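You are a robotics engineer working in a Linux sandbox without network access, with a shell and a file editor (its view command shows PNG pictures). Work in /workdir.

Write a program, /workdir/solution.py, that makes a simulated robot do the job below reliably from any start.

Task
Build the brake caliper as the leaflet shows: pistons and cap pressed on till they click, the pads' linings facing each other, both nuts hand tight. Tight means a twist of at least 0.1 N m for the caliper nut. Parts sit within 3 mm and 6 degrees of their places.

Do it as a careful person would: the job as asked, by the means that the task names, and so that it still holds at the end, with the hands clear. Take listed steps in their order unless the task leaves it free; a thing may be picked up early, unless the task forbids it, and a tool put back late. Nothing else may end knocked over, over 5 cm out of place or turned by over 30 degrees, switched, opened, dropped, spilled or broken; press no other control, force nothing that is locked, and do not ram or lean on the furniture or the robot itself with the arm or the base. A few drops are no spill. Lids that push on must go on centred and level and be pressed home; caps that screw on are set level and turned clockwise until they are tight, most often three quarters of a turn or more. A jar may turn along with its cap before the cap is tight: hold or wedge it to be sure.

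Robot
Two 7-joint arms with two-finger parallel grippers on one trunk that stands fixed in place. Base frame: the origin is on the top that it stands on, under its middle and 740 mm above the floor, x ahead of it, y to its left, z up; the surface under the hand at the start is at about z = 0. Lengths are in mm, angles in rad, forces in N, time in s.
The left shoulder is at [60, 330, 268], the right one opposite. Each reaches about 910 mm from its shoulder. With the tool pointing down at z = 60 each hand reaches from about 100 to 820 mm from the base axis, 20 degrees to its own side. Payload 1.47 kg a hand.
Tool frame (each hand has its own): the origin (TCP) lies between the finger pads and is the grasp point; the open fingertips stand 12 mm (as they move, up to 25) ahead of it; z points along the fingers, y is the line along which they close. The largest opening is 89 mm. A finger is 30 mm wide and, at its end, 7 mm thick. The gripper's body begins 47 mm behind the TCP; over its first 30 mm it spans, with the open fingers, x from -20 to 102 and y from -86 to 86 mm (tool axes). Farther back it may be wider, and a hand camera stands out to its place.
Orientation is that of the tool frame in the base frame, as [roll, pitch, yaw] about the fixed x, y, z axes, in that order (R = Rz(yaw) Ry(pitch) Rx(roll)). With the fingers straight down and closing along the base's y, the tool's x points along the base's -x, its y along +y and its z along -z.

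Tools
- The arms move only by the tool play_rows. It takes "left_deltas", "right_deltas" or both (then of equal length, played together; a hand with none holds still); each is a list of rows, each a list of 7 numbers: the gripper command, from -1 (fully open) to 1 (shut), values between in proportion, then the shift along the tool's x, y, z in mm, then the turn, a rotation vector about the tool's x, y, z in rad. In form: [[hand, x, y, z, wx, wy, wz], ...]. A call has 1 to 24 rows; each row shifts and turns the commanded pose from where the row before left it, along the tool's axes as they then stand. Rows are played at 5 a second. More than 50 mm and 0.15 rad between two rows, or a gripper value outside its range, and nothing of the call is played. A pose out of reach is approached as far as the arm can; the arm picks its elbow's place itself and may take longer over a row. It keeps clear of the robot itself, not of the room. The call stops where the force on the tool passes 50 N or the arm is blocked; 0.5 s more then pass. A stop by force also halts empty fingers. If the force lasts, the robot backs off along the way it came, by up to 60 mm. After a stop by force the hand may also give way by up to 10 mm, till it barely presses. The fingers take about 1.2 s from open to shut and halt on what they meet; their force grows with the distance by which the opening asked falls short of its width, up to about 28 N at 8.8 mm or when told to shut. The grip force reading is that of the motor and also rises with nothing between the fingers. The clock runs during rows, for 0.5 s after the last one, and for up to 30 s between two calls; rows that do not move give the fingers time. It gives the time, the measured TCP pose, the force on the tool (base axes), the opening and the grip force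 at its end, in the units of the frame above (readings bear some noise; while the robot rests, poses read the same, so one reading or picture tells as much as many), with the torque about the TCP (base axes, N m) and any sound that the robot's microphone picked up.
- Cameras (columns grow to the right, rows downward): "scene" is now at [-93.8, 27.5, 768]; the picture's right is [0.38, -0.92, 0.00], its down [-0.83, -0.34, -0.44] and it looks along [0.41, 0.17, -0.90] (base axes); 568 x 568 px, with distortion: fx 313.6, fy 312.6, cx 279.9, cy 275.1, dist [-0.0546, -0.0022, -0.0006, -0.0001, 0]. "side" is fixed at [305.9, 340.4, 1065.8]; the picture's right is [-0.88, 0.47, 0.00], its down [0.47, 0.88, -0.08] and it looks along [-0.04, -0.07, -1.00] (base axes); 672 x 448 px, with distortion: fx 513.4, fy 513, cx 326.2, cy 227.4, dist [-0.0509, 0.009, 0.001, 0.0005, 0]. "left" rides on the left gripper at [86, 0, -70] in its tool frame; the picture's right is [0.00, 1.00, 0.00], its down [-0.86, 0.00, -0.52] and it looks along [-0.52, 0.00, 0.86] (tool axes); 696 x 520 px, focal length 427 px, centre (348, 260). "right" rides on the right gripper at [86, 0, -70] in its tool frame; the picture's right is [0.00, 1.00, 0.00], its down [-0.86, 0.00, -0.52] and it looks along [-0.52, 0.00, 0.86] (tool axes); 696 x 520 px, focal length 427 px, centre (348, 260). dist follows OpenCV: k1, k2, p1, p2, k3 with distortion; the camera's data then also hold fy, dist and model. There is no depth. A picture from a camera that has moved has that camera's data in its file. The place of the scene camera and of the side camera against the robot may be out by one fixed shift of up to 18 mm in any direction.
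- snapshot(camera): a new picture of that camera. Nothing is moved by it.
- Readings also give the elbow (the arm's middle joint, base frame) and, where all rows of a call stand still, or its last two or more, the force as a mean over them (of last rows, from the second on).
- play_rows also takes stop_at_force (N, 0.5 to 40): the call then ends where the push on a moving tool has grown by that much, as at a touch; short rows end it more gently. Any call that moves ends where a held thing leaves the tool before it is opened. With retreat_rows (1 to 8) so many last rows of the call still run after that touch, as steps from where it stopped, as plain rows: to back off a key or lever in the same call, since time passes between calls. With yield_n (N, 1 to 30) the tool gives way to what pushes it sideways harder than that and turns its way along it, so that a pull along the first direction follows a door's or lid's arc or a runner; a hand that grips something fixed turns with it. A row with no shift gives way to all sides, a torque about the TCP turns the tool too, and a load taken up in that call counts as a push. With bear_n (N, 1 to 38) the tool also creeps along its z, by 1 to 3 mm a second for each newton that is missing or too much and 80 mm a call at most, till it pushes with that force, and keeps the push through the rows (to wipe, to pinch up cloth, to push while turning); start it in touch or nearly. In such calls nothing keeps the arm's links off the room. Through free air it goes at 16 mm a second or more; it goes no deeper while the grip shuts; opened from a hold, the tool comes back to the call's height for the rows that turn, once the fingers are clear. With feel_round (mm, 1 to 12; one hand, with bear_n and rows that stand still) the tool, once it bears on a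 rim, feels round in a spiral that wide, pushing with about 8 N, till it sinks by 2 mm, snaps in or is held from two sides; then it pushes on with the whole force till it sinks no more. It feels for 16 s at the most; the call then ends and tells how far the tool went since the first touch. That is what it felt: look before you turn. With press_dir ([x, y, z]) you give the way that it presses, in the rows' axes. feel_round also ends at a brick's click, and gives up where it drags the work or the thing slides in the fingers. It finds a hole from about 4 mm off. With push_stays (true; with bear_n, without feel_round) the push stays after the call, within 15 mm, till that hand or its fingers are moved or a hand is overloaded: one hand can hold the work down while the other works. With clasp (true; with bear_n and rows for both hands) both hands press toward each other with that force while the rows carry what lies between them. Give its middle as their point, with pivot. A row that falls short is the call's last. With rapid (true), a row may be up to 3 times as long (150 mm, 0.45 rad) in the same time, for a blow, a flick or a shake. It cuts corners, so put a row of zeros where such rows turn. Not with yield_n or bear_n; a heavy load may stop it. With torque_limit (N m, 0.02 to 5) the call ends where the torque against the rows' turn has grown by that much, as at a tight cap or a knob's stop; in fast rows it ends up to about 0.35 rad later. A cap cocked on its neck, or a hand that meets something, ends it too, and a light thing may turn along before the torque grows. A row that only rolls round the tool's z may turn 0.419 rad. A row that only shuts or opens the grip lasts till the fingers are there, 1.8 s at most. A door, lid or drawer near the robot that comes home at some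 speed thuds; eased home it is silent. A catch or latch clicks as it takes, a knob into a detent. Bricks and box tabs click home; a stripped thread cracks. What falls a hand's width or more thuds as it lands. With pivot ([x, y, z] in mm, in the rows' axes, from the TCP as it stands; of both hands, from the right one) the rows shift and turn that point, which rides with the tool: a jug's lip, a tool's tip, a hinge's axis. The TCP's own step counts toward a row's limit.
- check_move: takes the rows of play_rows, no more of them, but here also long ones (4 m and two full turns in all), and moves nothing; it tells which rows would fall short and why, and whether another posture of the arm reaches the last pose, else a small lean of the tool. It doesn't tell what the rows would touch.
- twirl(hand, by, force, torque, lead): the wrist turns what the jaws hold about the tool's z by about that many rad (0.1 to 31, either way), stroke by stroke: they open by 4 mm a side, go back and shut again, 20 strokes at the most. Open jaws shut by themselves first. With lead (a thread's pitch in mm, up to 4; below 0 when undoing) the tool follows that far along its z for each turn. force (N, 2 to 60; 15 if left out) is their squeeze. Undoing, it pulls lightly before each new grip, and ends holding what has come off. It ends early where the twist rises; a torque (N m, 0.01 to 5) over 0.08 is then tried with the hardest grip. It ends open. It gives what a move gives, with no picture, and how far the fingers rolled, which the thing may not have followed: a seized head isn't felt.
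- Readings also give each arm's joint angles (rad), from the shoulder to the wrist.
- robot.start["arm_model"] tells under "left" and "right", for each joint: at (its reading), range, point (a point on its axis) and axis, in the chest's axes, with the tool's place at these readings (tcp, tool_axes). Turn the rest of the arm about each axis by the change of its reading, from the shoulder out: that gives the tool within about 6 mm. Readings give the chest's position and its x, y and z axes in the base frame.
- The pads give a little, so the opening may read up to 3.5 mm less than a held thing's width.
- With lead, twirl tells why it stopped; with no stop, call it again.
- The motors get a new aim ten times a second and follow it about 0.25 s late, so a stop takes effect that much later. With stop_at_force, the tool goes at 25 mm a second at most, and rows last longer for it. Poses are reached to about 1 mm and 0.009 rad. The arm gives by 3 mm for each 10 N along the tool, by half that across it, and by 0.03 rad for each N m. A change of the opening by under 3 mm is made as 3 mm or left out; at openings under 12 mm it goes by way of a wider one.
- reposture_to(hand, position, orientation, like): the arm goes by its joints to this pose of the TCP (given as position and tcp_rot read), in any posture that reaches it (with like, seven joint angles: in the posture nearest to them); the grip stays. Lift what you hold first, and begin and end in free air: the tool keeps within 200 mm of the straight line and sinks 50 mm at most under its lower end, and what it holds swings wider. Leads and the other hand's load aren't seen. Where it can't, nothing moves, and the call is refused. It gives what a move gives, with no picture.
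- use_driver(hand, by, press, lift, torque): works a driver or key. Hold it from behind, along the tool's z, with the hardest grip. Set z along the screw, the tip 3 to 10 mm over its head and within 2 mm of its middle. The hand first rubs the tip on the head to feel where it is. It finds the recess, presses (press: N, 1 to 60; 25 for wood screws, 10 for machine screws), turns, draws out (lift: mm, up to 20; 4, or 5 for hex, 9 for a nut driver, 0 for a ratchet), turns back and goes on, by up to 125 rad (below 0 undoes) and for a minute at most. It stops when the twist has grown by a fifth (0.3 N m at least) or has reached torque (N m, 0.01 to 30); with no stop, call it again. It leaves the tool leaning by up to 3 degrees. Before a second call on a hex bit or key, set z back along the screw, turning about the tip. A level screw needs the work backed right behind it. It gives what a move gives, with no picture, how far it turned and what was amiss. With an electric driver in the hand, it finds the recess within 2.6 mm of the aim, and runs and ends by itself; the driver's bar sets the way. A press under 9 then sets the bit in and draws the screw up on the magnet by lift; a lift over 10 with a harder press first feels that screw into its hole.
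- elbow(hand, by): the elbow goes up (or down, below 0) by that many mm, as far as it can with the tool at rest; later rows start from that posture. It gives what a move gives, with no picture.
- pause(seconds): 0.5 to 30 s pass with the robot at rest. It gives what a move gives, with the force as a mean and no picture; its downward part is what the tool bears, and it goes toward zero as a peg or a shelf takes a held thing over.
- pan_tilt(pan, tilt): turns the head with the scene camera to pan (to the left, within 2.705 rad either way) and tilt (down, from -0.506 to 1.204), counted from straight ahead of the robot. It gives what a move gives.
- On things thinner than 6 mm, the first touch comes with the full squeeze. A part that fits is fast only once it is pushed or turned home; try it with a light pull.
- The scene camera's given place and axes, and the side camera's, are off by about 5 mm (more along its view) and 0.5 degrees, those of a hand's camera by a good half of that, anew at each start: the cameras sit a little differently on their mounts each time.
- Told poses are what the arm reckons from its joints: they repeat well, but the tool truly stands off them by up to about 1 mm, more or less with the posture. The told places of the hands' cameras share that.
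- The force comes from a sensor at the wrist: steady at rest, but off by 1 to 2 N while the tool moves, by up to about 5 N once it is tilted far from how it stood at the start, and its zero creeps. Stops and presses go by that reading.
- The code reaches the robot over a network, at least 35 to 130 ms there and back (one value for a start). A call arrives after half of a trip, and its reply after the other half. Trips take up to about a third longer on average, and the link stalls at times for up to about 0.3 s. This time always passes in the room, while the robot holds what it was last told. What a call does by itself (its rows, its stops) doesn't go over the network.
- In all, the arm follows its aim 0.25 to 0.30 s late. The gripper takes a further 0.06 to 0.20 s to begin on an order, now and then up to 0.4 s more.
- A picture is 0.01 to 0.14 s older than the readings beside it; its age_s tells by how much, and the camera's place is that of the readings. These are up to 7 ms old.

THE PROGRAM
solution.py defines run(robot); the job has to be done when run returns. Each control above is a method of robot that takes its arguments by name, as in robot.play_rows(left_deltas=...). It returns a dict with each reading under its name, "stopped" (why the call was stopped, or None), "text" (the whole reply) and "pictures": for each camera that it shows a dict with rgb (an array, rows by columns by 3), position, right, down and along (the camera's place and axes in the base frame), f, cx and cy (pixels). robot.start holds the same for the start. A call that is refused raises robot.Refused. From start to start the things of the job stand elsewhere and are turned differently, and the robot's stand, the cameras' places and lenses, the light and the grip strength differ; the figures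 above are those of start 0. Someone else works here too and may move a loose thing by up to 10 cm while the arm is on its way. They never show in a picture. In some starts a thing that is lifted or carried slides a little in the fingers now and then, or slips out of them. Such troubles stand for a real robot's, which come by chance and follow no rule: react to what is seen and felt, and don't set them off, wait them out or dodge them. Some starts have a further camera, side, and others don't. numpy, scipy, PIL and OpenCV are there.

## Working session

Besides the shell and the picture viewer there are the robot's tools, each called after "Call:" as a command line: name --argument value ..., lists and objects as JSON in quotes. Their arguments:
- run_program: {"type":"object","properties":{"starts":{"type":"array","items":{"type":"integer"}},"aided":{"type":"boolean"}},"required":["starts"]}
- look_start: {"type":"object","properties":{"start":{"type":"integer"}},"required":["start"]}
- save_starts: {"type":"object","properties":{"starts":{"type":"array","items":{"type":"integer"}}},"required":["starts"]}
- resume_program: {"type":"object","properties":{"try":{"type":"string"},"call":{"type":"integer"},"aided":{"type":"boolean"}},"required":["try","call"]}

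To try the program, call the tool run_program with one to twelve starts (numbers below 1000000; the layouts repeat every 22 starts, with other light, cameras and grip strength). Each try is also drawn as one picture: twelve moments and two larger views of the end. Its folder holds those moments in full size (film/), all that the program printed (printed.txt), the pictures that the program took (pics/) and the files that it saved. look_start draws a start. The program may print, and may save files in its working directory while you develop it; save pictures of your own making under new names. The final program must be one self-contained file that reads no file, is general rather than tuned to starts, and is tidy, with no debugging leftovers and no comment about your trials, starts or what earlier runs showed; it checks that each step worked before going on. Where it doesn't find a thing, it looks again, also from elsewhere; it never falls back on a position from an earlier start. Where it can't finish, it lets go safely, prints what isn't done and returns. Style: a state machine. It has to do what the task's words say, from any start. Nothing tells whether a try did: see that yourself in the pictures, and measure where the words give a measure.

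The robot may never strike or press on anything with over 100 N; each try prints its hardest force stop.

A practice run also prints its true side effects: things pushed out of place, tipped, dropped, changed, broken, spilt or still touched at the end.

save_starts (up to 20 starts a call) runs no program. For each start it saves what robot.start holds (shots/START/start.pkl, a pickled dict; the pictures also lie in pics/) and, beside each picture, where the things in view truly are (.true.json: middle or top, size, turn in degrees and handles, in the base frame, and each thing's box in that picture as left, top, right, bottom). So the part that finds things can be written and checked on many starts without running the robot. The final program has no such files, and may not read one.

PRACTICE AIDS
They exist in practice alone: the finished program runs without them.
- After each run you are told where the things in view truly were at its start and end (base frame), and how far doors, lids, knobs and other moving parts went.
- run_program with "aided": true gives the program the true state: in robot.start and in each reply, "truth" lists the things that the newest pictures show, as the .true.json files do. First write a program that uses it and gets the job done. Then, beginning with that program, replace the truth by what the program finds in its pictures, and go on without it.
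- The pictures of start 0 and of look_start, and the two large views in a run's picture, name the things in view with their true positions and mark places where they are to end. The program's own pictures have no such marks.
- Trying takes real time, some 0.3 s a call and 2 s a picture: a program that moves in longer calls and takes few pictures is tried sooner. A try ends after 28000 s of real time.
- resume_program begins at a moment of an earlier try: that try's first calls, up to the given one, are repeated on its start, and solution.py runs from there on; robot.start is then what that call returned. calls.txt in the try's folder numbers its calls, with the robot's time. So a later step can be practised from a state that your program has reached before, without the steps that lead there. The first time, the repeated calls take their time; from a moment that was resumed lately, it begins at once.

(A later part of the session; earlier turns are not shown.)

```bash
cd /workdir; cat dev/src/k_job*
```

```text
# --------------------------------------------------------------------------- the job

@dataclass(eq=False)
class Step:
    """A part's seat in the body's frame; it engages `entry` mm above it, and is let go `let_go` mm above it."""

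    kind: Kind
    seat: np.ndarray
    entry: float
    let_go: float
    most_lean: float
    part: Thing = None
    lift: float = 0.0
    layovers: int = 0
    fast: bool = False
    done: bool = False


def leaflet_steps():
    return [*(Step(PISTON, shift(*bore, 38), 18, 11, 30) for bore in BORES),
            *(Step(PIN, shift(*hole, 38), 18, 0, 50) for hole in PIN_HOLES),
            Step(LOWER_PAD, shift(0, 2, 60), 23, 0, 20),
            Step(UPPER_PAD, shift(0, 2, 69), 9, 0, 20),
            Step(HALF, shift(z=TOWER_TOP), STUD_TOP - TOWER_TOP, 0, 20),
            *(Step(NUT, shift(*stud, TOWER_TOP + 22), 14, 8, 30) for stud in STUDS),
            Step(CAP, shift(z=TOWER_TOP + 28.5), 7.5, 3, 30)]


MOST_SETBACKS, MOST_LAYOVERS = 9, 12
NOT_THERE, NOT_TAKEN = 0.15, 0.05
THREAD_PITCH, HAND_TIGHT, MOST_ROLL, STROKES = 1.25, 0.2, 55, (2.4, 1.2, 0.5, 0)
PRESS_FORCES = (12, 22, 30, 38, 38, 38)


class Job:
    """The state machine: each state is a method that returns the next one."""

    def __init__(self, robot):
        self.rig = Rig(robot)
        self.room = self.rig.room
        self.mishaps = (Setback, robot.Refused)
        self.steps = leaflet_steps()
        self.scenery, self.duds = [], []
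        self.last_seen = {kind: [] for kind in GRIPS}
        self.body = self.part = self.plan = None
        self.setbacks = 0

    def run(self):
        state = self.scan_room
        while state:
            try:
                state = state()
            except self.mishaps as mishap:
                state = self.retry(mishap, self.recover)

    def retry(self, reason, state=None):
        print("Setback:", reason)
        self.setbacks += 1
        return (state or self.choose) if self.setbacks <= MOST_SETBACKS + 2 else self.finish

    @property
    def step(self):
        return next((step for step in self.steps if not step.done), None)

    @property
    def fitted(self):
        return [step.part for step in self.steps if step.part]

    def wanted(self, kind):
        return sum(step.kind is kind and not step.part for step in self.steps)

    def loose(self, *kinds):
        return [thing for thing in self.room.all(*kinds) if thing not in self.fitted]

    @property
    def known(self):
        """The things in the room without the loose parts that are in doubt."""
        return [thing for thing in self.room.things if thing.score > SURE or thing not in self.loose(*GRIPS)]

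    def drop_doubles(self, part):
        """Forgets the sightings that only show the part over again."""
        for thing in self.loose(*GRIPS):
            if thing is not part and (thing.kind is part.kind or thing not in self.known) and part.holds_place_of(thing):
                self.room.things.remove(thing)

    def all_but(self, part):
        return [thing for thing in self.room.things if thing is not part]

    # ---- looking

    def views_of(self, target, distance, variant=0):
        arm, postures = viewpoint_pair(self.rig.arms, target, distance, self.setbacks + variant)
        return [arm.look_from(posture) for posture in postures]

    def overviews(self):
        """Views of the whole table; after a setback they are taken from other places."""
        views = []
        for y in (-305, -80, 400, 160):
            arm = self.rig.arms[y < 0]
            for share in (1, 0.5, 0):
                ahead, aside, swivel = share * np.sin(np.array([1.1, 2.0, -2.0]) * self.setbacks) * (70, 50, 0.25)
                eye = shift(215 + abs(ahead), y + aside, 335) @ turn(Z * swivel) @ turn(Y * (0.36 + abs(ahead) / 335))
                posture, _ = arm.posture_for([eye @ DOWN @ shift(*-NOMINAL_MOUNT[:3, 3])])
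                if posture is not None:
                    views.append(arm.look_from(posture))
                    break
        return views

    def merit(self, thing):
        """A thing's score, less for each time that nothing could be taken from its place."""
        duds = [dud for dud in self.duds if dud.kind is thing.kind and norm(dud.centre - thing.centre) < 8]
        return thing.score - sum(dud.score for dud in duds)

    def urgency(self, part):
        """A part that lies on the body is taken first, then upright ones."""
        return self.merit(part) + (part.score > SURE) * (0.2 * part.pose[2, 2] + 0.2 + 0.4 * (part.centre[2] > DECK - 10))

    def take_stock(self, views, kind, count, remembered=()):
        """Adds the likeliest things of a kind to the room, remembered ones if none is seen for sure."""
        chosen = [replace(thing, score=min(thing.score, SURE)) for thing in remembered]

        def consider(found):
            chosen[:] = distinct(sorted([*chosen, *found], key=self.merit, reverse=True))[:count]

        if kind is PIN:
            consider(pin for board in self.room.all(PAD_BOARD) for pin in pins_in_sockets(views, board))
        for ways in (kind.upright, kind.fallen):
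            if ways and count and (kind is NUT or sum(self.merit(thing) > SURE for thing in chosen) < count):
                for view in views:
                    consider(recognised(view, kind, ways, self.room, self.known, places=count + 1 + 2 * self.setbacks))
        self.room.things += chosen
        return chosen

    def rummage(self, part):
        """Looks round the place where a part was last seen: for any way that it can lie, and on top of other things too."""
        kind, known, views = part.kind, self.known, self.views_of(part.centre * [1, 1, 0], 300)
        broad = [thing for thing in known if thing.kind in (BODY, HALF) or thing in self.loose(*FLAT_PARTS)]
        tops = [(thing, thing.centre[2] + 4) for thing in broad] + [(self.body, TOWER_TOP + 2)]
        perches = [(around(thing), top) for thing, top in tops if norm((thing.centre - part.centre)[:2]) < 170]
        all_ways = kind.upright + kind.fallen + kind.tumbled
        tilts = [list(ways) for _, ways in itertools.groupby(all_ways, lambda way: round(way[2, 2], 2))]
        found = [pinned_down(views, kind, [(view, thing.pose)], known)
                 for view, ways, (area, level) in itertools.product(views, tilts, [(around(part, 150), 1), *perches])
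                 for thing in recognised(view, kind, ways, self.room, known, area, 3, level)[:2] if thing.score > 0.3]
        found = [thing for thing in found if not any(other.holds_place_of(thing) for other in known)]
        self.room.things += sorted(found, key=self.merit)[-1:]

    def move_body(self, pose):
        self.body.pose = pose
        for step in self.steps:
            if step.part:
                step.part.pose = pose @ step.seat

    def refit_body(self, views, turns=(0,)):
        share = max(likeness(view, BODY_SHAPE, self.body.pose, self.fitted)[1] for view in views)
        if share < 0.25:
            return
        found = []
        for angle in turns:
            poses = [self.body.pose @ turn(Z * (angle + more)) for more in (0, 0.02, -0.02)]
            pose = search(views[0], BODY_SHAPE, poses, 6, self.fitted)[0][1]
            pose = fit(views, BODY_SHAPE, pose, [5, 5, 0.5, 0.003, 0.003, 0.05], others=self.fitted)
            found.append(rated(views, BODY, pose, self.fitted))
        best = max(found, key=lambda thing: thing.score)
        if best.score < DOUBTFUL * np.sqrt(share):
            self.body.score = 0.0
            raise Setback("the body is not where it was")
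        self.body.score = SURE
        self.move_body(best.pose)

    # ---- handling

    def release(self, arm, gap):
        arm.load = None
        arm.open_to(gap)
        arm.rise(HOVER)

    def put(self, place):
        arm, part = self.plan.arm, self.part
        arm.reach(descent(place @ inverse(self.plan.grasp)))
        arm.look()
        arm.glide(shift(z=22) @ place @ inverse(arm.grasp))
        arm.lower_load(place[2, 3], 1, arm.feel_round if part.kind is PIN else None)
        part.pose = place
        self.release(arm, self.plan.opening - 2)

    def poise(self, height, gap, strokes=(0,)):
        """Brings an upright hand over the seat; gives the arm and the pose with its fingertips so high above it."""
        def spot():
            return apply(self.body.pose @ self.step.seat, height * Z)

        planned = spot()
        arm, way = upright_way(self.rig.arms, planned, gap + 1, strokes)
        arm.open_to(gap)
        arm.reach(way)
        self.refit_body([arm.look()])
        return arm, shift(*spot() - planned) @ way[1]

    # ---- states

    def scan_room(self):
        for arm in sorted(self.rig.arms, key=lambda arm: -arm.effort(arm.posture, arm.parked) * self.setbacks):
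            arm.park()
        self.rig.call("pan_tilt", pan=0.15, tilt=1.1)
        picture = self.rig.robot.snapshot(camera="scene")["pictures"]["scene"]
        view = View(picture, frame(np.transpose([picture[key] for key in ("right", "down", "along")]), picture["position"]))
        rough = leaflet_in([view], shift(510, 150) @ LEAFLET.upright[0], (150, 400, 0.42), 12)
        self.scenery = [Thing(LEAFLET, leaflet_in([view], rough, (21, 27, 0.09), 3)), *cloth_in(view)]
        return self.survey

    def survey(self):
        views = self.overviews()
        before, self.room.things = copy(self.room), list(self.scenery)
        for leaflet in self.room.all(LEAFLET):
            leaflet.pose = leaflet_in(views, leaflet.pose, (30, 27, 0.03), 3)
        is_closed = any(part.kind is HALF for part in self.fitted)
        bodies = self.take_stock(views, CLOSED_BODY if is_closed else BODY, 1, before.all(BODY))
        if not bodies or bodies[0].score < DOUBTFUL:
            self.room.things = before.things
            raise Setback("the body is not to be seen")
        self.body = self.body or bodies[0]
        twins = [bodies[0].pose @ turn(Z * angle) for angle in (0, PI)]
        self.move_body(max(twins, key=lambda pose: pose[:3, 0] @ self.body.pose[:3, 0]))
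        self.room.things[-1:] = [self.body, *self.fitted]
        for board in self.take_stock(views, PAD_BOARD, 1, before.all(PAD_BOARD)):
            if board.score > SURE:
                self.room.back, self.room.right = board.centre[0] + 405, min(board.centre[1] - 905, -480)
        self.take_stock(views, PARTS_BOARD, 1, before.all(PARTS_BOARD))
        for kind in (*FLAT_PARTS, PISTON, PIN, CAP, NUT):
            for part in self.take_stock(views, kind, self.wanted(kind)):
                if part.score > SURE:
                    self.drop_doubles(part)
        return self.inspect_body

    def inspect_body(self):
        step, views = self.step, self.views_of(self.body.centre, 220)
        self.refit_body(views, (0,) if self.fitted else (0, PI))
        if self.setbacks and step.part is None:
            seat = self.body.pose @ step.seat
            if seen_in_seat(views, step.kind, seat, self.room.things).score > SURE:
                step.part = self.part = Thing(step.kind, seat)
                self.room.things.append(step.part)
                return self.check
            places = self.last_seen[step.kind] = [part for part in self.last_seen[step.kind] if part not in self.fitted]
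            if places and sum(self.merit(thing) > SURE + 0.07 for thing in self.loose(step.kind)) < self.wanted(step.kind):
                places.insert(0, places.pop())
                self.rummage(places[0])
        return self.choose

    def choose(self):
        step = self.step
        if step is None:
            return self.finish
        if step.part is None:
            return self.inspect
        return self.check if step.fast else {PISTON: self.press, CAP: self.press, NUT: self.screw}.get(step.kind, self.check)

    def inspect(self):
        kind = self.step.kind
        if not self.loose(kind):
            raise Setback(f"no {kind.name} is to be seen")
        self.part = part = max(self.loose(kind), key=self.urgency)
        self.duds.append(replace(part, score=NOT_THERE))
        self.drop_doubles(part)
        views, others = self.views_of(part.centre, 160 + part.shape.radius / 2), self.all_but(part)
        may_have_tumbled = self.setbacks > 1 or any(thing not in self.fitted for thing in self.last_seen[kind])
        found = seen_closely(views, part, self.room, others, may_have_tumbled)
        weakest = min(rated([view], kind, found.pose, others).score for view in views)
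        if min(found.score, weakest + 0.1) < SURE - 0.015 * self.setbacks:
            raise Setback(f"the {kind.name} is not where it was")
        part.pose, part.score = found.pose, found.score
        self.duds[-1] = replace(part, score=NOT_TAKEN)
        self.last_seen[kind].append(part)
        self.drop_doubles(part)
        if part.pose[2, 2] > 0.997 and kind is not HALF:
            level = nudged(part.pose, np.r_[0, 0, 0, rotvec(aligning(part.pose[:3, 2], Z))])
            part.pose = fit(views, part.shape, level, [2, 2, 2, 1e-4, 1e-4, 0.1], FINE, others)
            afloat, most = part.pose[2, 3] - self.room.floor(kind, part.centre), 0.3 if kind is PIN else 1.2
            if abs(afloat) < 6:
                part.pose = shift(z=np.clip(afloat, -most, most) - afloat) @ part.pose
        return self.pick

    def pick(self):
        part, others = self.part, self.all_but(self.part)
        self.plan = plan = plan_for(self.rig, part, self.step, self.body)
        if plan is None:
            doubtful = [thing for thing in others if thing not in self.known and norm(thing.centre - part.centre) < 120]
            if not doubtful:
                raise Setback(f"no way to take the {part.kind.name}")
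            self.room.things.remove(min(doubtful, key=self.merit))
            return self.pick
        arm, grip = plan.arm, plan.grip
        arm.open_to(plan.opening)
        arm.reach(descent(part.pose @ inverse(plan.grasp), self.room.hover))
        view = arm.look()
        pose = search(view, part.shape, [part.pose], 3, others)[0][1]
        pose = fit([view], part.shape, pose, [2, 2, 0.05, 1e-4, 1e-4, 0.02], FINE, others)
        if rated([view], part.kind, pose, others).score < DOUBTFUL:
            raise Setback(f"the {part.kind.name} is not where it was")
        part.pose = pose
        tool = pose @ inverse(plan.grasp)
        arm.glide(shift(z=25) @ tool)
        deepest = shift(z=-1.5 * (abs(pose[2, 2]) < 0.6)) @ tool
        touched = arm.move(shift(z=4) @ tool, 2.5, stop_at_force=5) or arm.move(deepest, 1, stop_at_force=4)
        if arm.pose[2, 3] > tool[2, 3] + (1.5 if touched else 3):
            raise Setback(f"the fingers do not get down to the {part.kind.name}")
        arm.open_to(grip.squeezed_to)
        if abs(arm.gap - grip.width) > 5:
            self.duds[-1].score = NOT_THERE
            raise Setback(f"the fingers missed the {part.kind.name}")
        self.duds.pop()
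        arm.load, arm.grasp = part, plan.grasp.copy()
        arm.grasp[[0, 2], 3] = (inverse(arm.pose) @ pose)[[0, 2], 3]
        arm.rise(self.room.hover)
        return self.insert if plan.layover is None else self.hand_over if plan.relay else self.set_down

    def hand_over(self):
        plan, relay, part = self.plan, self.plan.relay, self.part
        giver, taker = plan.arm, relay.arm
        taker.open_to(relay.opening)
        giver.reach(thrust(plan.layover @ inverse(plan.grasp))[::-1])
        taker.travel(relay.posture)
        giver.look()
        standoff, tool = thrust(giver.pose @ giver.grasp @ inverse(relay.grasp))
        taker.glide(standoff)
        if not taker.move(tool, 5, stop_at_force=5):
            taker.open_to(0)
        if abs(taker.gap - relay.grip.width) > 5:
            taker.open_to(relay.opening)
            taker.glide(standoff)
            raise Setback(f"the other hand missed the {part.kind.name}")
        self.plan, part.pose = relay, relay.layover
        giver.load, taker.load, taker.grasp = None, part, relay.grasp.copy()
        giver.open_to(plan.opening)
        giver.glide(thrust(giver.aim)[0])
        return self.set_down

    def set_down(self):
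        self.put(self.plan.layover)
        self.step.layovers += 1
        return self.inspect if self.step.layovers <= MOST_LAYOVERS else self.finish

    def insert(self):
        arm, step, part = self.plan.arm, self.step, self.part
        _, seat, way = approach(arm, self.plan.grasp, part, step, self.body)
        if seat is None:
            raise Setback(f"the {part.kind.name} cannot be brought to its seat")
        arm.reach(way)
        self.rig.clicks = 0
        # A piston would sink on till the fingertips strike the body, so it is not pushed; it drops the last bit.
        # A pin has to meet the bottom of its hole.
        beyond, deepest = {PISTON: (0, np.inf), PIN: (5, 4)}.get(part.kind, (2.5, np.inf))
        seek = arm.tap_round if part.kind is PISTON else arm.feel_round
        for _ in range(3):
            for lift in (12, 4):
                self.refit_body([arm.look()])
                arm.glide(shift(z=step.entry + lift) @ self.body.pose @ seat @ inverse(arm.grasp))
            left = arm.lower_load((self.body.pose @ seat)[2, 3] + step.let_go, beyond, seek)
            off_seat = inverse(self.body.pose @ seat) @ arm.pose @ arm.grasp
            if -deepest < left < SEATED and off_seat[2, 2] > 0.99 and norm(off_seat[:2, 3]) < 6:
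                step.part, step.lift, part.pose = part, step.let_go, self.body.pose @ step.seat
                self.release(arm, self.plan.grip.width + 8)
                return self.choose
            arm.rise(step.entry + 20 - step.let_go - left)
        raise Setback(f"the {part.kind.name} does not go into its seat")

    def press(self):
        step = self.step
        arm, home = self.poise(step.kind.shape.corners[:, 2].max(), 0)
        arm.glide(shift(z=step.entry + 4) @ home)
        free_force, clicks = arm.read("force"), self.rig.clicks
        if not arm.move(shift(z=-4) @ home, 1.5, stop_at_force=4) or arm.pose[2, 3] > home[2, 3] + 7:
            arm.rise(HOVER)
            return self.check
        for force in PRESS_FORCES:
            if self.rig.clicks == clicks:
                arm.play(arm.still(6), bear_n=force)
            if self.rig.clicks > clicks:
                break
            give = (arm.read("force") - free_force) * [GIVE, GIVE, 0] @ arm.pose[:3, :3]
            arm.play([[arm.command, *give, 0, 0, 0]], bear_n=force)
        step.fast, arm.aim = self.rig.clicks > 0, arm.pose  # It may have clicked as early as it was set in.
        arm.rise(HOVER)
        return self.check

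    def screw(self):
        step, grip = self.step, GRIPS[NUT]
        arm, home = self.poise(grip.point[2] - grip.inset, grip.width + 12, STROKES)
        arm.glide(shift(z=25) @ home)
        rolled, stop = 0, None
        while rolled < MOST_ROLL and not stop:
            height = home[2, 3] + max(min(step.lift, step.let_go) - rolled * THREAD_PITCH / (2 * PI), 0)
            if arm.pose[2, 3] > height + 2.5:
                arm.move(shift(z=height - arm.aim[2, 3]) @ arm.aim, 3, stop_at_force=4)
            if arm.pose[2, 3] > height + 3.5:
                break
            reply = arm.call("twirl", hand=arm.name, by=12, force=20, torque=HAND_TIGHT, lead=THREAD_PITCH)
            rolled, stop, arm.aim = rolled + max(reply.get("fingers rolled", 0), 3), reply["stopped"], arm.pose
        step.fast = "rose to the torque" in (stop or "")
        self.release(arm, grip.width + 12)
        return self.check

    def check(self):
        step, part = self.step, self.step.part
        for variant in range(3):
            views = self.views_of(part.centre, 170, variant)
            self.refit_body(views)
            found = seen_in_seat(views, step.kind, part.pose, self.all_but(part))
            if found.score > DOUBTFUL:
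                break
        else:
            step.part, step.fast = None, False
            raise Setback(f"the {part.kind.name} is not in its seat")
        *aside, step.lift = found.centre - part.centre
        tilt = angle_between(found.pose[:3, 2], Z)
        if norm(np.array(aside)) > 3.5 or tilt > 0.14 or step.lift > step.let_go + 3:
            step.part, step.fast, part.pose, part.score = None, False, found.pose, 1.0
            return self.retry(f"the {part.kind.name} sits wrongly")
        if part.kind in (PISTON, NUT, CAP) and (step.lift > 2.5 or not step.fast):
            step.fast = False
            return self.retry(f"the {part.kind.name} is not fast")
        step.done, self.setbacks, self.rig.clicks = True, 0, 0
        for arm in self.rig.arms:
            arm.refused.clear()
        return self.choose

    def recover(self):
        for arm in self.rig.arms:
            arm.withdraw()
            if arm.load:
                spots = free_spots(self.room, arm.load)[self.plan.returns - 1:] if self.plan.returns else []
                self.plan.returns += 1
                self.put(next(places_for(self.plan, arm.load, arm.load.pose, spots), arm.load.pose))
        return self.scan_room if self.setbacks <= MOST_SETBACKS else self.finish

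    def finish(self):
        for action, arm in itertools.product((Arm.unload, Arm.withdraw, Arm.park), self.rig.arms):
            try:
                action(arm)
            except self.mishaps as mishap:
                print("Setback:", mishap)
        undone = [step.kind.name for step in self.steps if not step.done]
        print("Not done: " + ", ".join(undone) if undone else "The caliper is built.")


def run(robot):
    Job(robot).run()
```

```bash
cd /workdir; cat dev/src/g_arm*; cat dev/exp_stress5.py; cat dev/build.sh; cat dev/sl.sh
```

```text
# --------------------------------------------------------------------------- moving the arms

SEATED = 2.3
HAND_CEILING = 580.0
HOVER = 50.0
HAND_MARGINS, HOVERS = (6.0, 3.0), (HOVER, 115.0)


class Setback(Exception):
    """A step did not work; it may be tried again."""


class Room:
    """What the arms have to keep clear of: the things on the table, the walls and the shelf overhead."""

    def __init__(self):
        unseen = Shape([Layer(rectangle(130, 700, -700, 700), 0, 150), Layer(rectangle(400, 700, -200, 700), 0, 255)], 100)
        self.things = [Thing(Kind("unseen table", unseen, any_colour, 0, []), np.eye(4))]
        self.back, self.right = 635.0, -480.0
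        self.hand_margin, self.hover = HAND_MARGINS[0], HOVER

    def clearance(self, balls, ignored=()):
        centres, radii = balls[..., :3], balls[..., 3]
        x, y, z = np.moveaxis(centres, -1, 0)
        gaps = np.minimum.reduce([z, self.back - x, y - self.right, np.maximum(self.back - 270 - x, 710 - z)]) - radii
        for thing in self.things:
            near = norm(centres - thing.centre) - thing.shape.radius - radii < 50
            if thing not in ignored and near.any():
                gaps[near] = np.minimum(gaps[near], thing.distance(centres[near]) - radii[near])
        return gaps.min(-1)

    def admits(self, tool, gaps, ignored):
        """Whether a hand can come straight down to the pose and work there with these openings."""
        for gap in gaps:
            for balls, margin in zip(hand_balls(gap), (self.hand_margin, 0.3)):
                origins = tool[:3, 3] + np.outer((0, 8, 18, 30), Z)
                if self.clearance(placed_balls(tool[None, :3, :3], origins, balls), ignored).min() < margin:
                    return False
        return True

    def all(self, *kinds):
        return [thing for thing in self.things if thing.kind in kinds]

    def floor(self, kind, point):
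        """The height at which a thing of the kind is likely to rest at a point: on the table, a board or its rails."""
        if kind.wobble < 0.01:
            return 0.0
        boards = self.all(PAD_BOARD, PARTS_BOARD, BODY)
        ring = np.c_[circle(15, point[:2]), np.full(48, 15)]
        if kind in FLAT_PARTS and any(board.distance(ring).min() < 0 for board in boards):
            return 2 * BOARD_TOP
        return max((board.shape.layers[0].z1 for board in boards if board.distance([*point[:2], 4]) < 0), default=0.0)


class Rig:
    """The robot with its newest readings and a count of the clicks that it hears."""

    def __init__(self, robot):
        self.robot, self.reading, self.room = robot, robot.start, Room()
        self.chance, self.clicks = np.random.default_rng(0), 0
        self.arms = [Arm(self, name) for name in ("left", "right")]

    def call(self, control, **arguments):
        self.reading = getattr(self.robot, control)(**arguments)
        self.clicks += any(sound in self.reading.get("heard", "") for sound in ("snap", "click"))
        return self.reading


class Arm(Chain):
    EFFORT = np.array([1.0, 1.0, 0.8, 0.8, 0.6, 0.6, 0.3])

    def __init__(self, rig, name):
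        super().__init__(rig.reading["arm_model"][name], rig.reading["chest position"])
        self.rig, self.room, self.name = rig, rig.room, name
        self.aim, self.command = self.pose, -1.0
        self.load = self.grasp = None
        self.refused = []
        self.mount = camera_mount(rig.reading["pictures"][name])

    @property
    def other(self):
        return next(arm for arm in self.rig.arms if arm is not self)

    @property
    def parked(self):
        """A posture out of the other arm's way; the right arm swings out as far as the wall allows."""
        if self.name == "left":
            return np.array([-2.2, -0.1, 0, 2.1, 0, 1.14, 0])
        return np.array([np.interp(self.room.right, (-720, -520), (-0.4, 0.05)), -0.6, 0, 2.2, 0, 1.54, 0])

    def read(self, quantity):
        return np.array(self.rig.reading[f"{self.name}_{quantity}"], float)

    @property
    def pose(self):
        return frame(Rotation.from_euler("xyz", self.read("tcp_rot")).as_matrix(), self.read("position"))

    @property
    def posture(self):
        return self.read("joint angles")

    @property
    def gap(self):
        return float(np.clip(self.read("finger_gap"), 0, WIDEST))

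    def grasp_balls(self, *gaps):
        """Coarse balls in the tool frame for the fingers at these openings and for what they hold."""
        load = [(*point, 3) for point in apply(self.grasp, self.load.shape.points[::15])] if self.load else []
        return np.array([ball for gap in gaps for ball in finger_balls(gap)] + load)

    def spare(self, postures, other_posture, gap, hand_margin=15.0, berth=0.0):
        """By how many mm each posture keeps all safety distances; `berth` widens those that matter under way."""
        postures = np.atleast_2d(postures)
        *links, bulky, fine, fingers = self.balls(postures, *hand_balls(gap), self.grasp_balls(gap))
        hand, inner = np.hstack([bulky, fingers]), np.hstack(links[:3])
        foreign = np.hstack(self.other.balls(other_posture, hand_balls(WIDEST)[0], self.other.grasp_balls(0, WIDEST)))
        return np.min([gap_between(links[3], np.hstack(links[:2])) * 3 - 140,
                       gap_between(links[4], inner) - 34,
                       gap_between(np.hstack([links[5], hand]), inner) - 25,
                       gap_between(bulky, np.hstack(links[3:5])) * 2 - 30,
                       gap_to_bases(fine) * 6,
                       gap_between(np.hstack([*links[2:], hand]), foreign) - 28 - 2 * berth,
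                       gap_between(np.hstack(links[2:]), HEAD_BALLS) - 30 - berth,
                       gap_between(hand, HEAD_BALLS) - 8 - berth,
                       self.room.clearance(np.hstack(links[1:]), [self.load]) - 22,
                       self.room.clearance(hand, [self.load]) - hand_margin - berth,
                       HAND_CEILING - hand[..., 2].max(1),
                       self.headroom(postures).min(1) * 200 - 10,
                       *(self.effort(postures, posture) * 60 - 24 for posture in self.refused)], axis=0)

    def effort(self, a, b):
        return norm((a - b) * self.EFFORT)

    def posture_for(self, poses, gap=WIDEST, start=None):
        """The best posture at the first pose from which the tool can go on through the others, and its cost."""
        first = postures = self.postures_for(poses[0])
        spare = np.full(len(first), 25.0)
        for index, pose in enumerate(poses):
            if len(first) == 0:
                break
            postures, miss = self.follow(postures, pose)
            spare = np.minimum(spare, self.spare(postures, self.other.parked, gap, -100 if index else 15))
            kept = (spare > 0) & (miss < 1)
            first, postures, spare = first[kept], postures[kept], spare[kept]
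        if len(first) == 0:
            return None, np.inf
        costs = self.effort(first, self.posture if start is None else start) + self.effort(first, postures)
        costs += np.interp(spare, (0, 8, 25), (6, 0.7, 0)) + 2 * (first[:, 5] < 0)
        return first[costs.argmin()], costs.min()

    def route_to(self, goal):
        """Postures that lead clear of everything to the goal: the shortest of a few ways that random trees find."""
        ends, chance = np.array([self.posture, goal]), self.rig.chance
        cramped = self.spare(ends, self.other.posture, self.gap) - 2

        def advance(a, b):
            line = np.linspace(a, b, int(np.abs(b - a).max() / 0.035) + 2)
            from_ends = 40 * np.abs(line[:, None] - ends).max(2)
            spare = self.spare(line, self.other.posture, self.gap, berth=from_ends.min(1, initial=25))
            clear = spare > (cramped + from_ends).min(1, initial=3)
            return clear.all(), b if clear.all() else line[int(clear.argmin() * 0.8)]

        def grow(tree, target):
            branch = tree[self.effort(np.array([path[-1] for path in tree]), target).argmin()]
            arrived, end = advance(branch[-1], target)
            tree.append([*branch, end])
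            return arrived

        def divided(path, longest):
            return [posture for a, b in zip(path, path[1:])
                    for posture in np.linspace(a, b, int(self.effort(a, b) / longest) + 2)[1:]]

        def shortened(path):
            kept, path = path[:1], divided(path, 0.3)
            while path:
                farthest = next((i for i in range(len(path) - 1, 0, -1) if advance(kept[-1], path[i])[0]), 0)
                kept, path = [*kept, path[farthest]], path[farthest + 1:]
            return kept

        def nearly_straight(a, b):
            middle = (a + b) / 2
            bulge = self.tool(middle) - (self.tool(a) + self.tool(b)) / 2
            return [b] if norm(bulge[:3, 3]) < 15 else nearly_straight(a, middle) + nearly_straight(middle, b)

        found, trees = [ends] * bool(advance(*ends)[0]), None
        for attempt in range(0 if found else 6000):
            if not trees:
                trees, begun = [[[end]] for end in ends], attempt
            one, other = trees[::1 if attempt % 2 else -1]
            spread = min(0.04 * (attempt - begun), 1.2) * chance.uniform(0.2, 1)
            target = ends[0] + (ends[1] - ends[0]) * chance.random() + chance.normal(0, spread, 7)
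            grow(one, np.clip(target, self.low, self.high))
            if grow(other, one[-1][-1]):
                found.append(np.array(shortened(shortened(trees[1][-1] + trees[0][-1][-2::-1])[::-1])))
                trees = None
            if len(found) >= (5 if attempt < 500 else 1):
                break
        if not found:
            self.refused.append(goal)
            raise Setback(f"no clear way for the {self.name} arm")
        path = divided(min(found, key=lambda path: self.effort(path[1:], path[:-1]).sum()), 0.9)
        return [posture for a, b in zip([ends[0], *path], path) for posture in nearly_straight(a, b)]

    def level_route_to(self, goal):
        """Postures that carry a load straight to the goal, as low as is clear, if there are such."""
        start, end, shares = self.pose, self.tool(goal), np.linspace(0, 1, 25)
        for arch in (0, 20, 40, 60):
            route = np.linspace(self.posture, goal, len(shares))
            for posture, share in zip(route, shares):
                tool, between = self.tool(posture), start + share * (end - start)
                axes = aligning(tool[:3, 2], between[:3, 2]) @ tool
                posture[:] = self.follow(posture, frame(axes[:3, :3], between[:3, 3] + arch * np.sin(PI * share) * Z))[0]
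            smooth = np.abs(np.diff(route, axis=0)).max() < 0.2 and np.abs(np.diff(route, 2, axis=0)).max() < 0.012
            if smooth and self.spare(route[1:-1], self.other.posture, self.gap).min() > 0:
                return list(route[6::6])
        return None

    def call(self, control, **arguments):
        reply = self.rig.call(control, **arguments)
        if self.load and ("left the tool" in (reply["stopped"] or "") or self.gap < 3):
            part, self.load = self.load, None
            part.pose = self.pose @ self.grasp
            raise Setback(f"the {part.kind.name} slipped out of the fingers")
        return reply

    def swing(self, posture):
        """Goes straight to a nearby posture; a step that the robot refuses is made in halves."""
        pose = self.tool(posture)
        try:
            reply = self.call("reposture_to", hand=self.name, position=pose[:3, 3].tolist(), orientation=roll_pitch_yaw(pose),
                              like=posture.tolist())
        except self.rig.robot.Refused:
            if self.effort(self.posture, posture) < 0.2:
                self.refused.append(posture)
                raise
            halfway = (self.posture + posture) / 2
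            self.swing(halfway)
            if self.effort(self.posture, halfway) > 0.5 * self.effort(halfway, posture):
                raise
            return self.swing(posture)
        self.aim = pose
        if reply["stopped"]:
            raise Setback(reply["stopped"])

    def travel(self, goal, other_routes=3):
        try:
            for posture in (self.load and self.level_route_to(goal)) or self.route_to(goal):
                self.swing(posture)
        except self.rig.robot.Refused:
            if not other_routes or any(self.effort(goal, posture) < 0.2 for posture in self.refused):
                raise
            self.travel(goal, other_routes - 1)

    def park(self):
        if self.effort(self.posture, self.parked) > 0.2:
            self.travel(self.parked)

    def reach(self, poses):
        """Brings the tool to the first pose, in a posture from which it can go on through the others."""
        posture, _ = self.posture_for(poses, self.gap)
        if posture is None:
            raise Setback(f"out of the {self.name} arm's reach")
        self.other.park()
        self.travel(posture)

    def rows_to(self, pose, step):
        change = difference(inverse(self.aim) @ pose, np.eye(4))
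        count = int(max(norm(change[:3]) / step, norm(change[3:]) / 0.12)) + 1
        return [[self.command, *turn(-change[3:] * i / count)[:3, :3] @ change[:3] / count, *change[3:] / count]
                for i in range(count)]

    def play(self, rows, **options):
        for first in range(0, len(rows), 24):
            part = np.array(rows[first:first + 24], float).tolist()
            reply = self.call("play_rows", **{f"{self.name}_deltas": part}, **options)
            if reply["stopped"]:
                break
        return reply

    def move(self, pose, step, **options):
        """Moves the tool straight to the pose and tells whether it was stopped on the way."""
        reply = self.play(self.rows_to(pose, step), **options)
        stopped, off = reply["stopped"], norm(difference(self.pose, pose) * [1, 1, 1, 100, 100, 100])
        self.aim = self.pose if stopped or off > 2 else pose
        if off > 4 and "out of reach" in reply["text"]:
            self.refused.append(self.posture)
            raise Setback(f"the {self.name} arm falls short")
        return bool(stopped)

    def glide(self, pose, step=10.0):
        """Moves the tool straight to the pose through what should be free air."""
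        if self.move(pose, step):
            raise Setback(self.rig.reading["stopped"])

    def rise(self, height):
        self.glide(shift(z=height) @ self.aim)

    def feel_round(self):
        self.play(self.still(10), bear_n=8, feel_round=5, press_dir=(-self.pose[2, :3]).tolist())
        self.aim = self.pose

    def tap_round(self):
        """Tries the places round about with light taps, till the held part goes a little way in, and looks how it sits."""
        rim = self.pose
        for offset in np.vstack([(0, 0), circle(1.2, corners=6), circle(2.3, corners=10)]):
            self.glide(shift(z=rim[2, 3] + 2 - self.aim[2, 3]) @ self.aim)
            self.glide(shift(*offset, 2) @ rim)
            self.move(shift(*offset, -3) @ rim, 1.2, stop_at_force=4)
            if self.pose[2, 3] < rim[2, 3] - 2:
                break
        self.look()

    def lower_load(self, height, beyond, seek=None):
        """Lowers the held part to a height, or so far beyond till it touches; on a rim `seek` finds the way in.

        Gives the distance that is left.
        """
        def left():
            return (self.pose @ self.grasp)[2, 3] - height

        before = np.inf
        while 1.0 < left() < before - 1.5:
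            before = left()
            self.move(shift(z=-before - beyond) @ self.aim, 1.2, stop_at_force=4)
            if left() < SEATED:
                break
            if seek:
                seek()
        return left()

    def unload(self):
        """Lowers a held part onto whatever lies below it, so that it can be let go."""
        self.aim = self.pose
        try:
            if self.load:
                self.lower_load(0, 0)
        finally:
            self.load = None

    def withdraw(self):
        """Lifts the hand clear of the things on the table, and opens it if it is empty."""
        self.aim = self.pose
        if not self.load and self.command > -1:
            self.open_to(self.gap + 6)
        if self.pose[2, 3] < 160:
            self.play(self.rows_to(shift(z=min(170 - self.pose[2, 3], 50)) @ self.aim, 8))
            self.aim = self.pose

    def still(self, count=1):
        return [[self.command, 0, 0, 0, 0, 0, 0]] * count

    def open_to(self, gap):
        self.command = float(np.clip(1 - 2 * gap / WIDEST, -1, 1))
        return self.play(self.still())

    def look(self):
        self.call("pause", seconds=0.5)
        picture = self.rig.robot.snapshot(camera=self.name)["pictures"][self.name]
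        view = View(picture, self.pose @ self.mount)
        for finger in finger_corners(self.gap):
            view.blank(apply(self.pose, finger))
        if self.load:
            bodies = [replace(body, pose=inverse(self.pose) @ body.pose) for body in self.room.all(BODY)]
            if self.load.kind is PIN:
                self.grasp = pin_grasp_seen(View(picture, self.mount), self.grasp, -self.pose[2, :3], bodies)
            else:
                self.grasp = grasp_seen(View(picture, self.mount), self.load.shape, self.grasp, bodies)
            view.blank(apply(self.pose @ self.grasp, self.load.shape.corners))
        return view

    def look_from(self, posture):
        self.other.park()
        self.travel(posture)
        if not self.load and self.command > -1:
            self.open_to(WIDEST)
        return self.look()


# ---- practice: forced drops within the whole job
_rng = []
_insert = Job.insert
_DROPPED = set()
def _forced(job):
    arm, step, part = job.plan.arm, job.step, job.part
    if not _rng:
        _rng.append(np.random.default_rng(int(abs(job.rig.robot.start['pictures']['left']['f']) * 1000)))
    rng = _rng[0]; first = id(step) not in _DROPPED; _DROPPED.add(id(step))
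    if not first:
        return _insert(job)
    _, seat, way = approach(arm, job.plan.grasp, part, step, job.body)
    goal, _ = arm.posture_for(way, arm.gap)
    route = arm.level_route_to(goal) or arm.route_to(goal)
    k = max(rng.integers(-1, len(route)), 0)
    for q in route[:k]: arm.swing(q)
    arm.move(arm.pose @ turn(Y * rng.choice((-1, 1)) * rng.uniform(.25, .4)) @ turn(X * rng.uniform(-.1, .1)), 10)
    to = arm.aim.copy(); d = arm.tool(route[k])[:3, 3] - to[:3, 3]; to[:3, 3] += d * min(1, rng.uniform(10, 75) / norm(d))
    rows = arm.rows_to(to, norm(to[:3, 3] - arm.aim[:3, 3]) / 3.5)
    arm.load = None; arm.command = 1 - 2 * (GRIPS[part.kind].width + 10) / WIDEST
    for r in rows: r[0] = arm.command
    log('DROP', part.kind.name, k, len(route), arm.pose[:3, 3])
    arm.play(rows); arm.aim = arm.pose; part.pose = arm.pose @ arm.grasp
    raise Setback(f"FORCED")
Job.insert = _forced
_steps = leaflet_steps
def leaflet_steps(): return _steps()[0:3]
_plan_for, _all_holds, _ONLY = plan_for, all_holds, set()
def plan_for(rig, part, step, body):
    global all_holds
    if abs(part.pose[2, 2]) < .2 and id(step) not in _ONLY:
        _ONLY.add(id(step)); all_holds = lambda p: list(holds(p, endwise(p)))
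        try:
            for rig.room.hover in HOVERS[::-1]:
                plan = turnabout_plan(rig, part, step, body) or layover_plan(rig, part)
                log('ENDWISE', bool(plan))
                if plan: return plan
        finally: all_holds = _all_holds
    return _plan_for(rig, part, step, body)
#!/bin/bash
# build.sh [extra files...] : solution.py = src + extras
cd /workdir; cat dev/src/*.py "$@" > solution.py; python3 -c "import ast;ast.parse(open('solution.py').read())"; wc -l solution.py
#!/bin/bash
# sl.sh RUN START from to : short log
grep -v "pinned\|   body \|grasp \[\|release\|== check\|== recover\|NOT LEVEL\|TRUE\|== survey" /workdir/runs/$1_start$2/log.txt | sed -E 's/v[0-9]+ //g; s/ +/ /g; s/, /,/g; s/pad with its lining/pad/; s/array|np.float64|Setback//g; s/([0-9]\.[0-9])[0-9]( |\])/\1\2/g' | awk -v a=${3:-0} -v b=${4:-99999} '$1>=a && $1<=b' | cut -c1-${W:-150}
```

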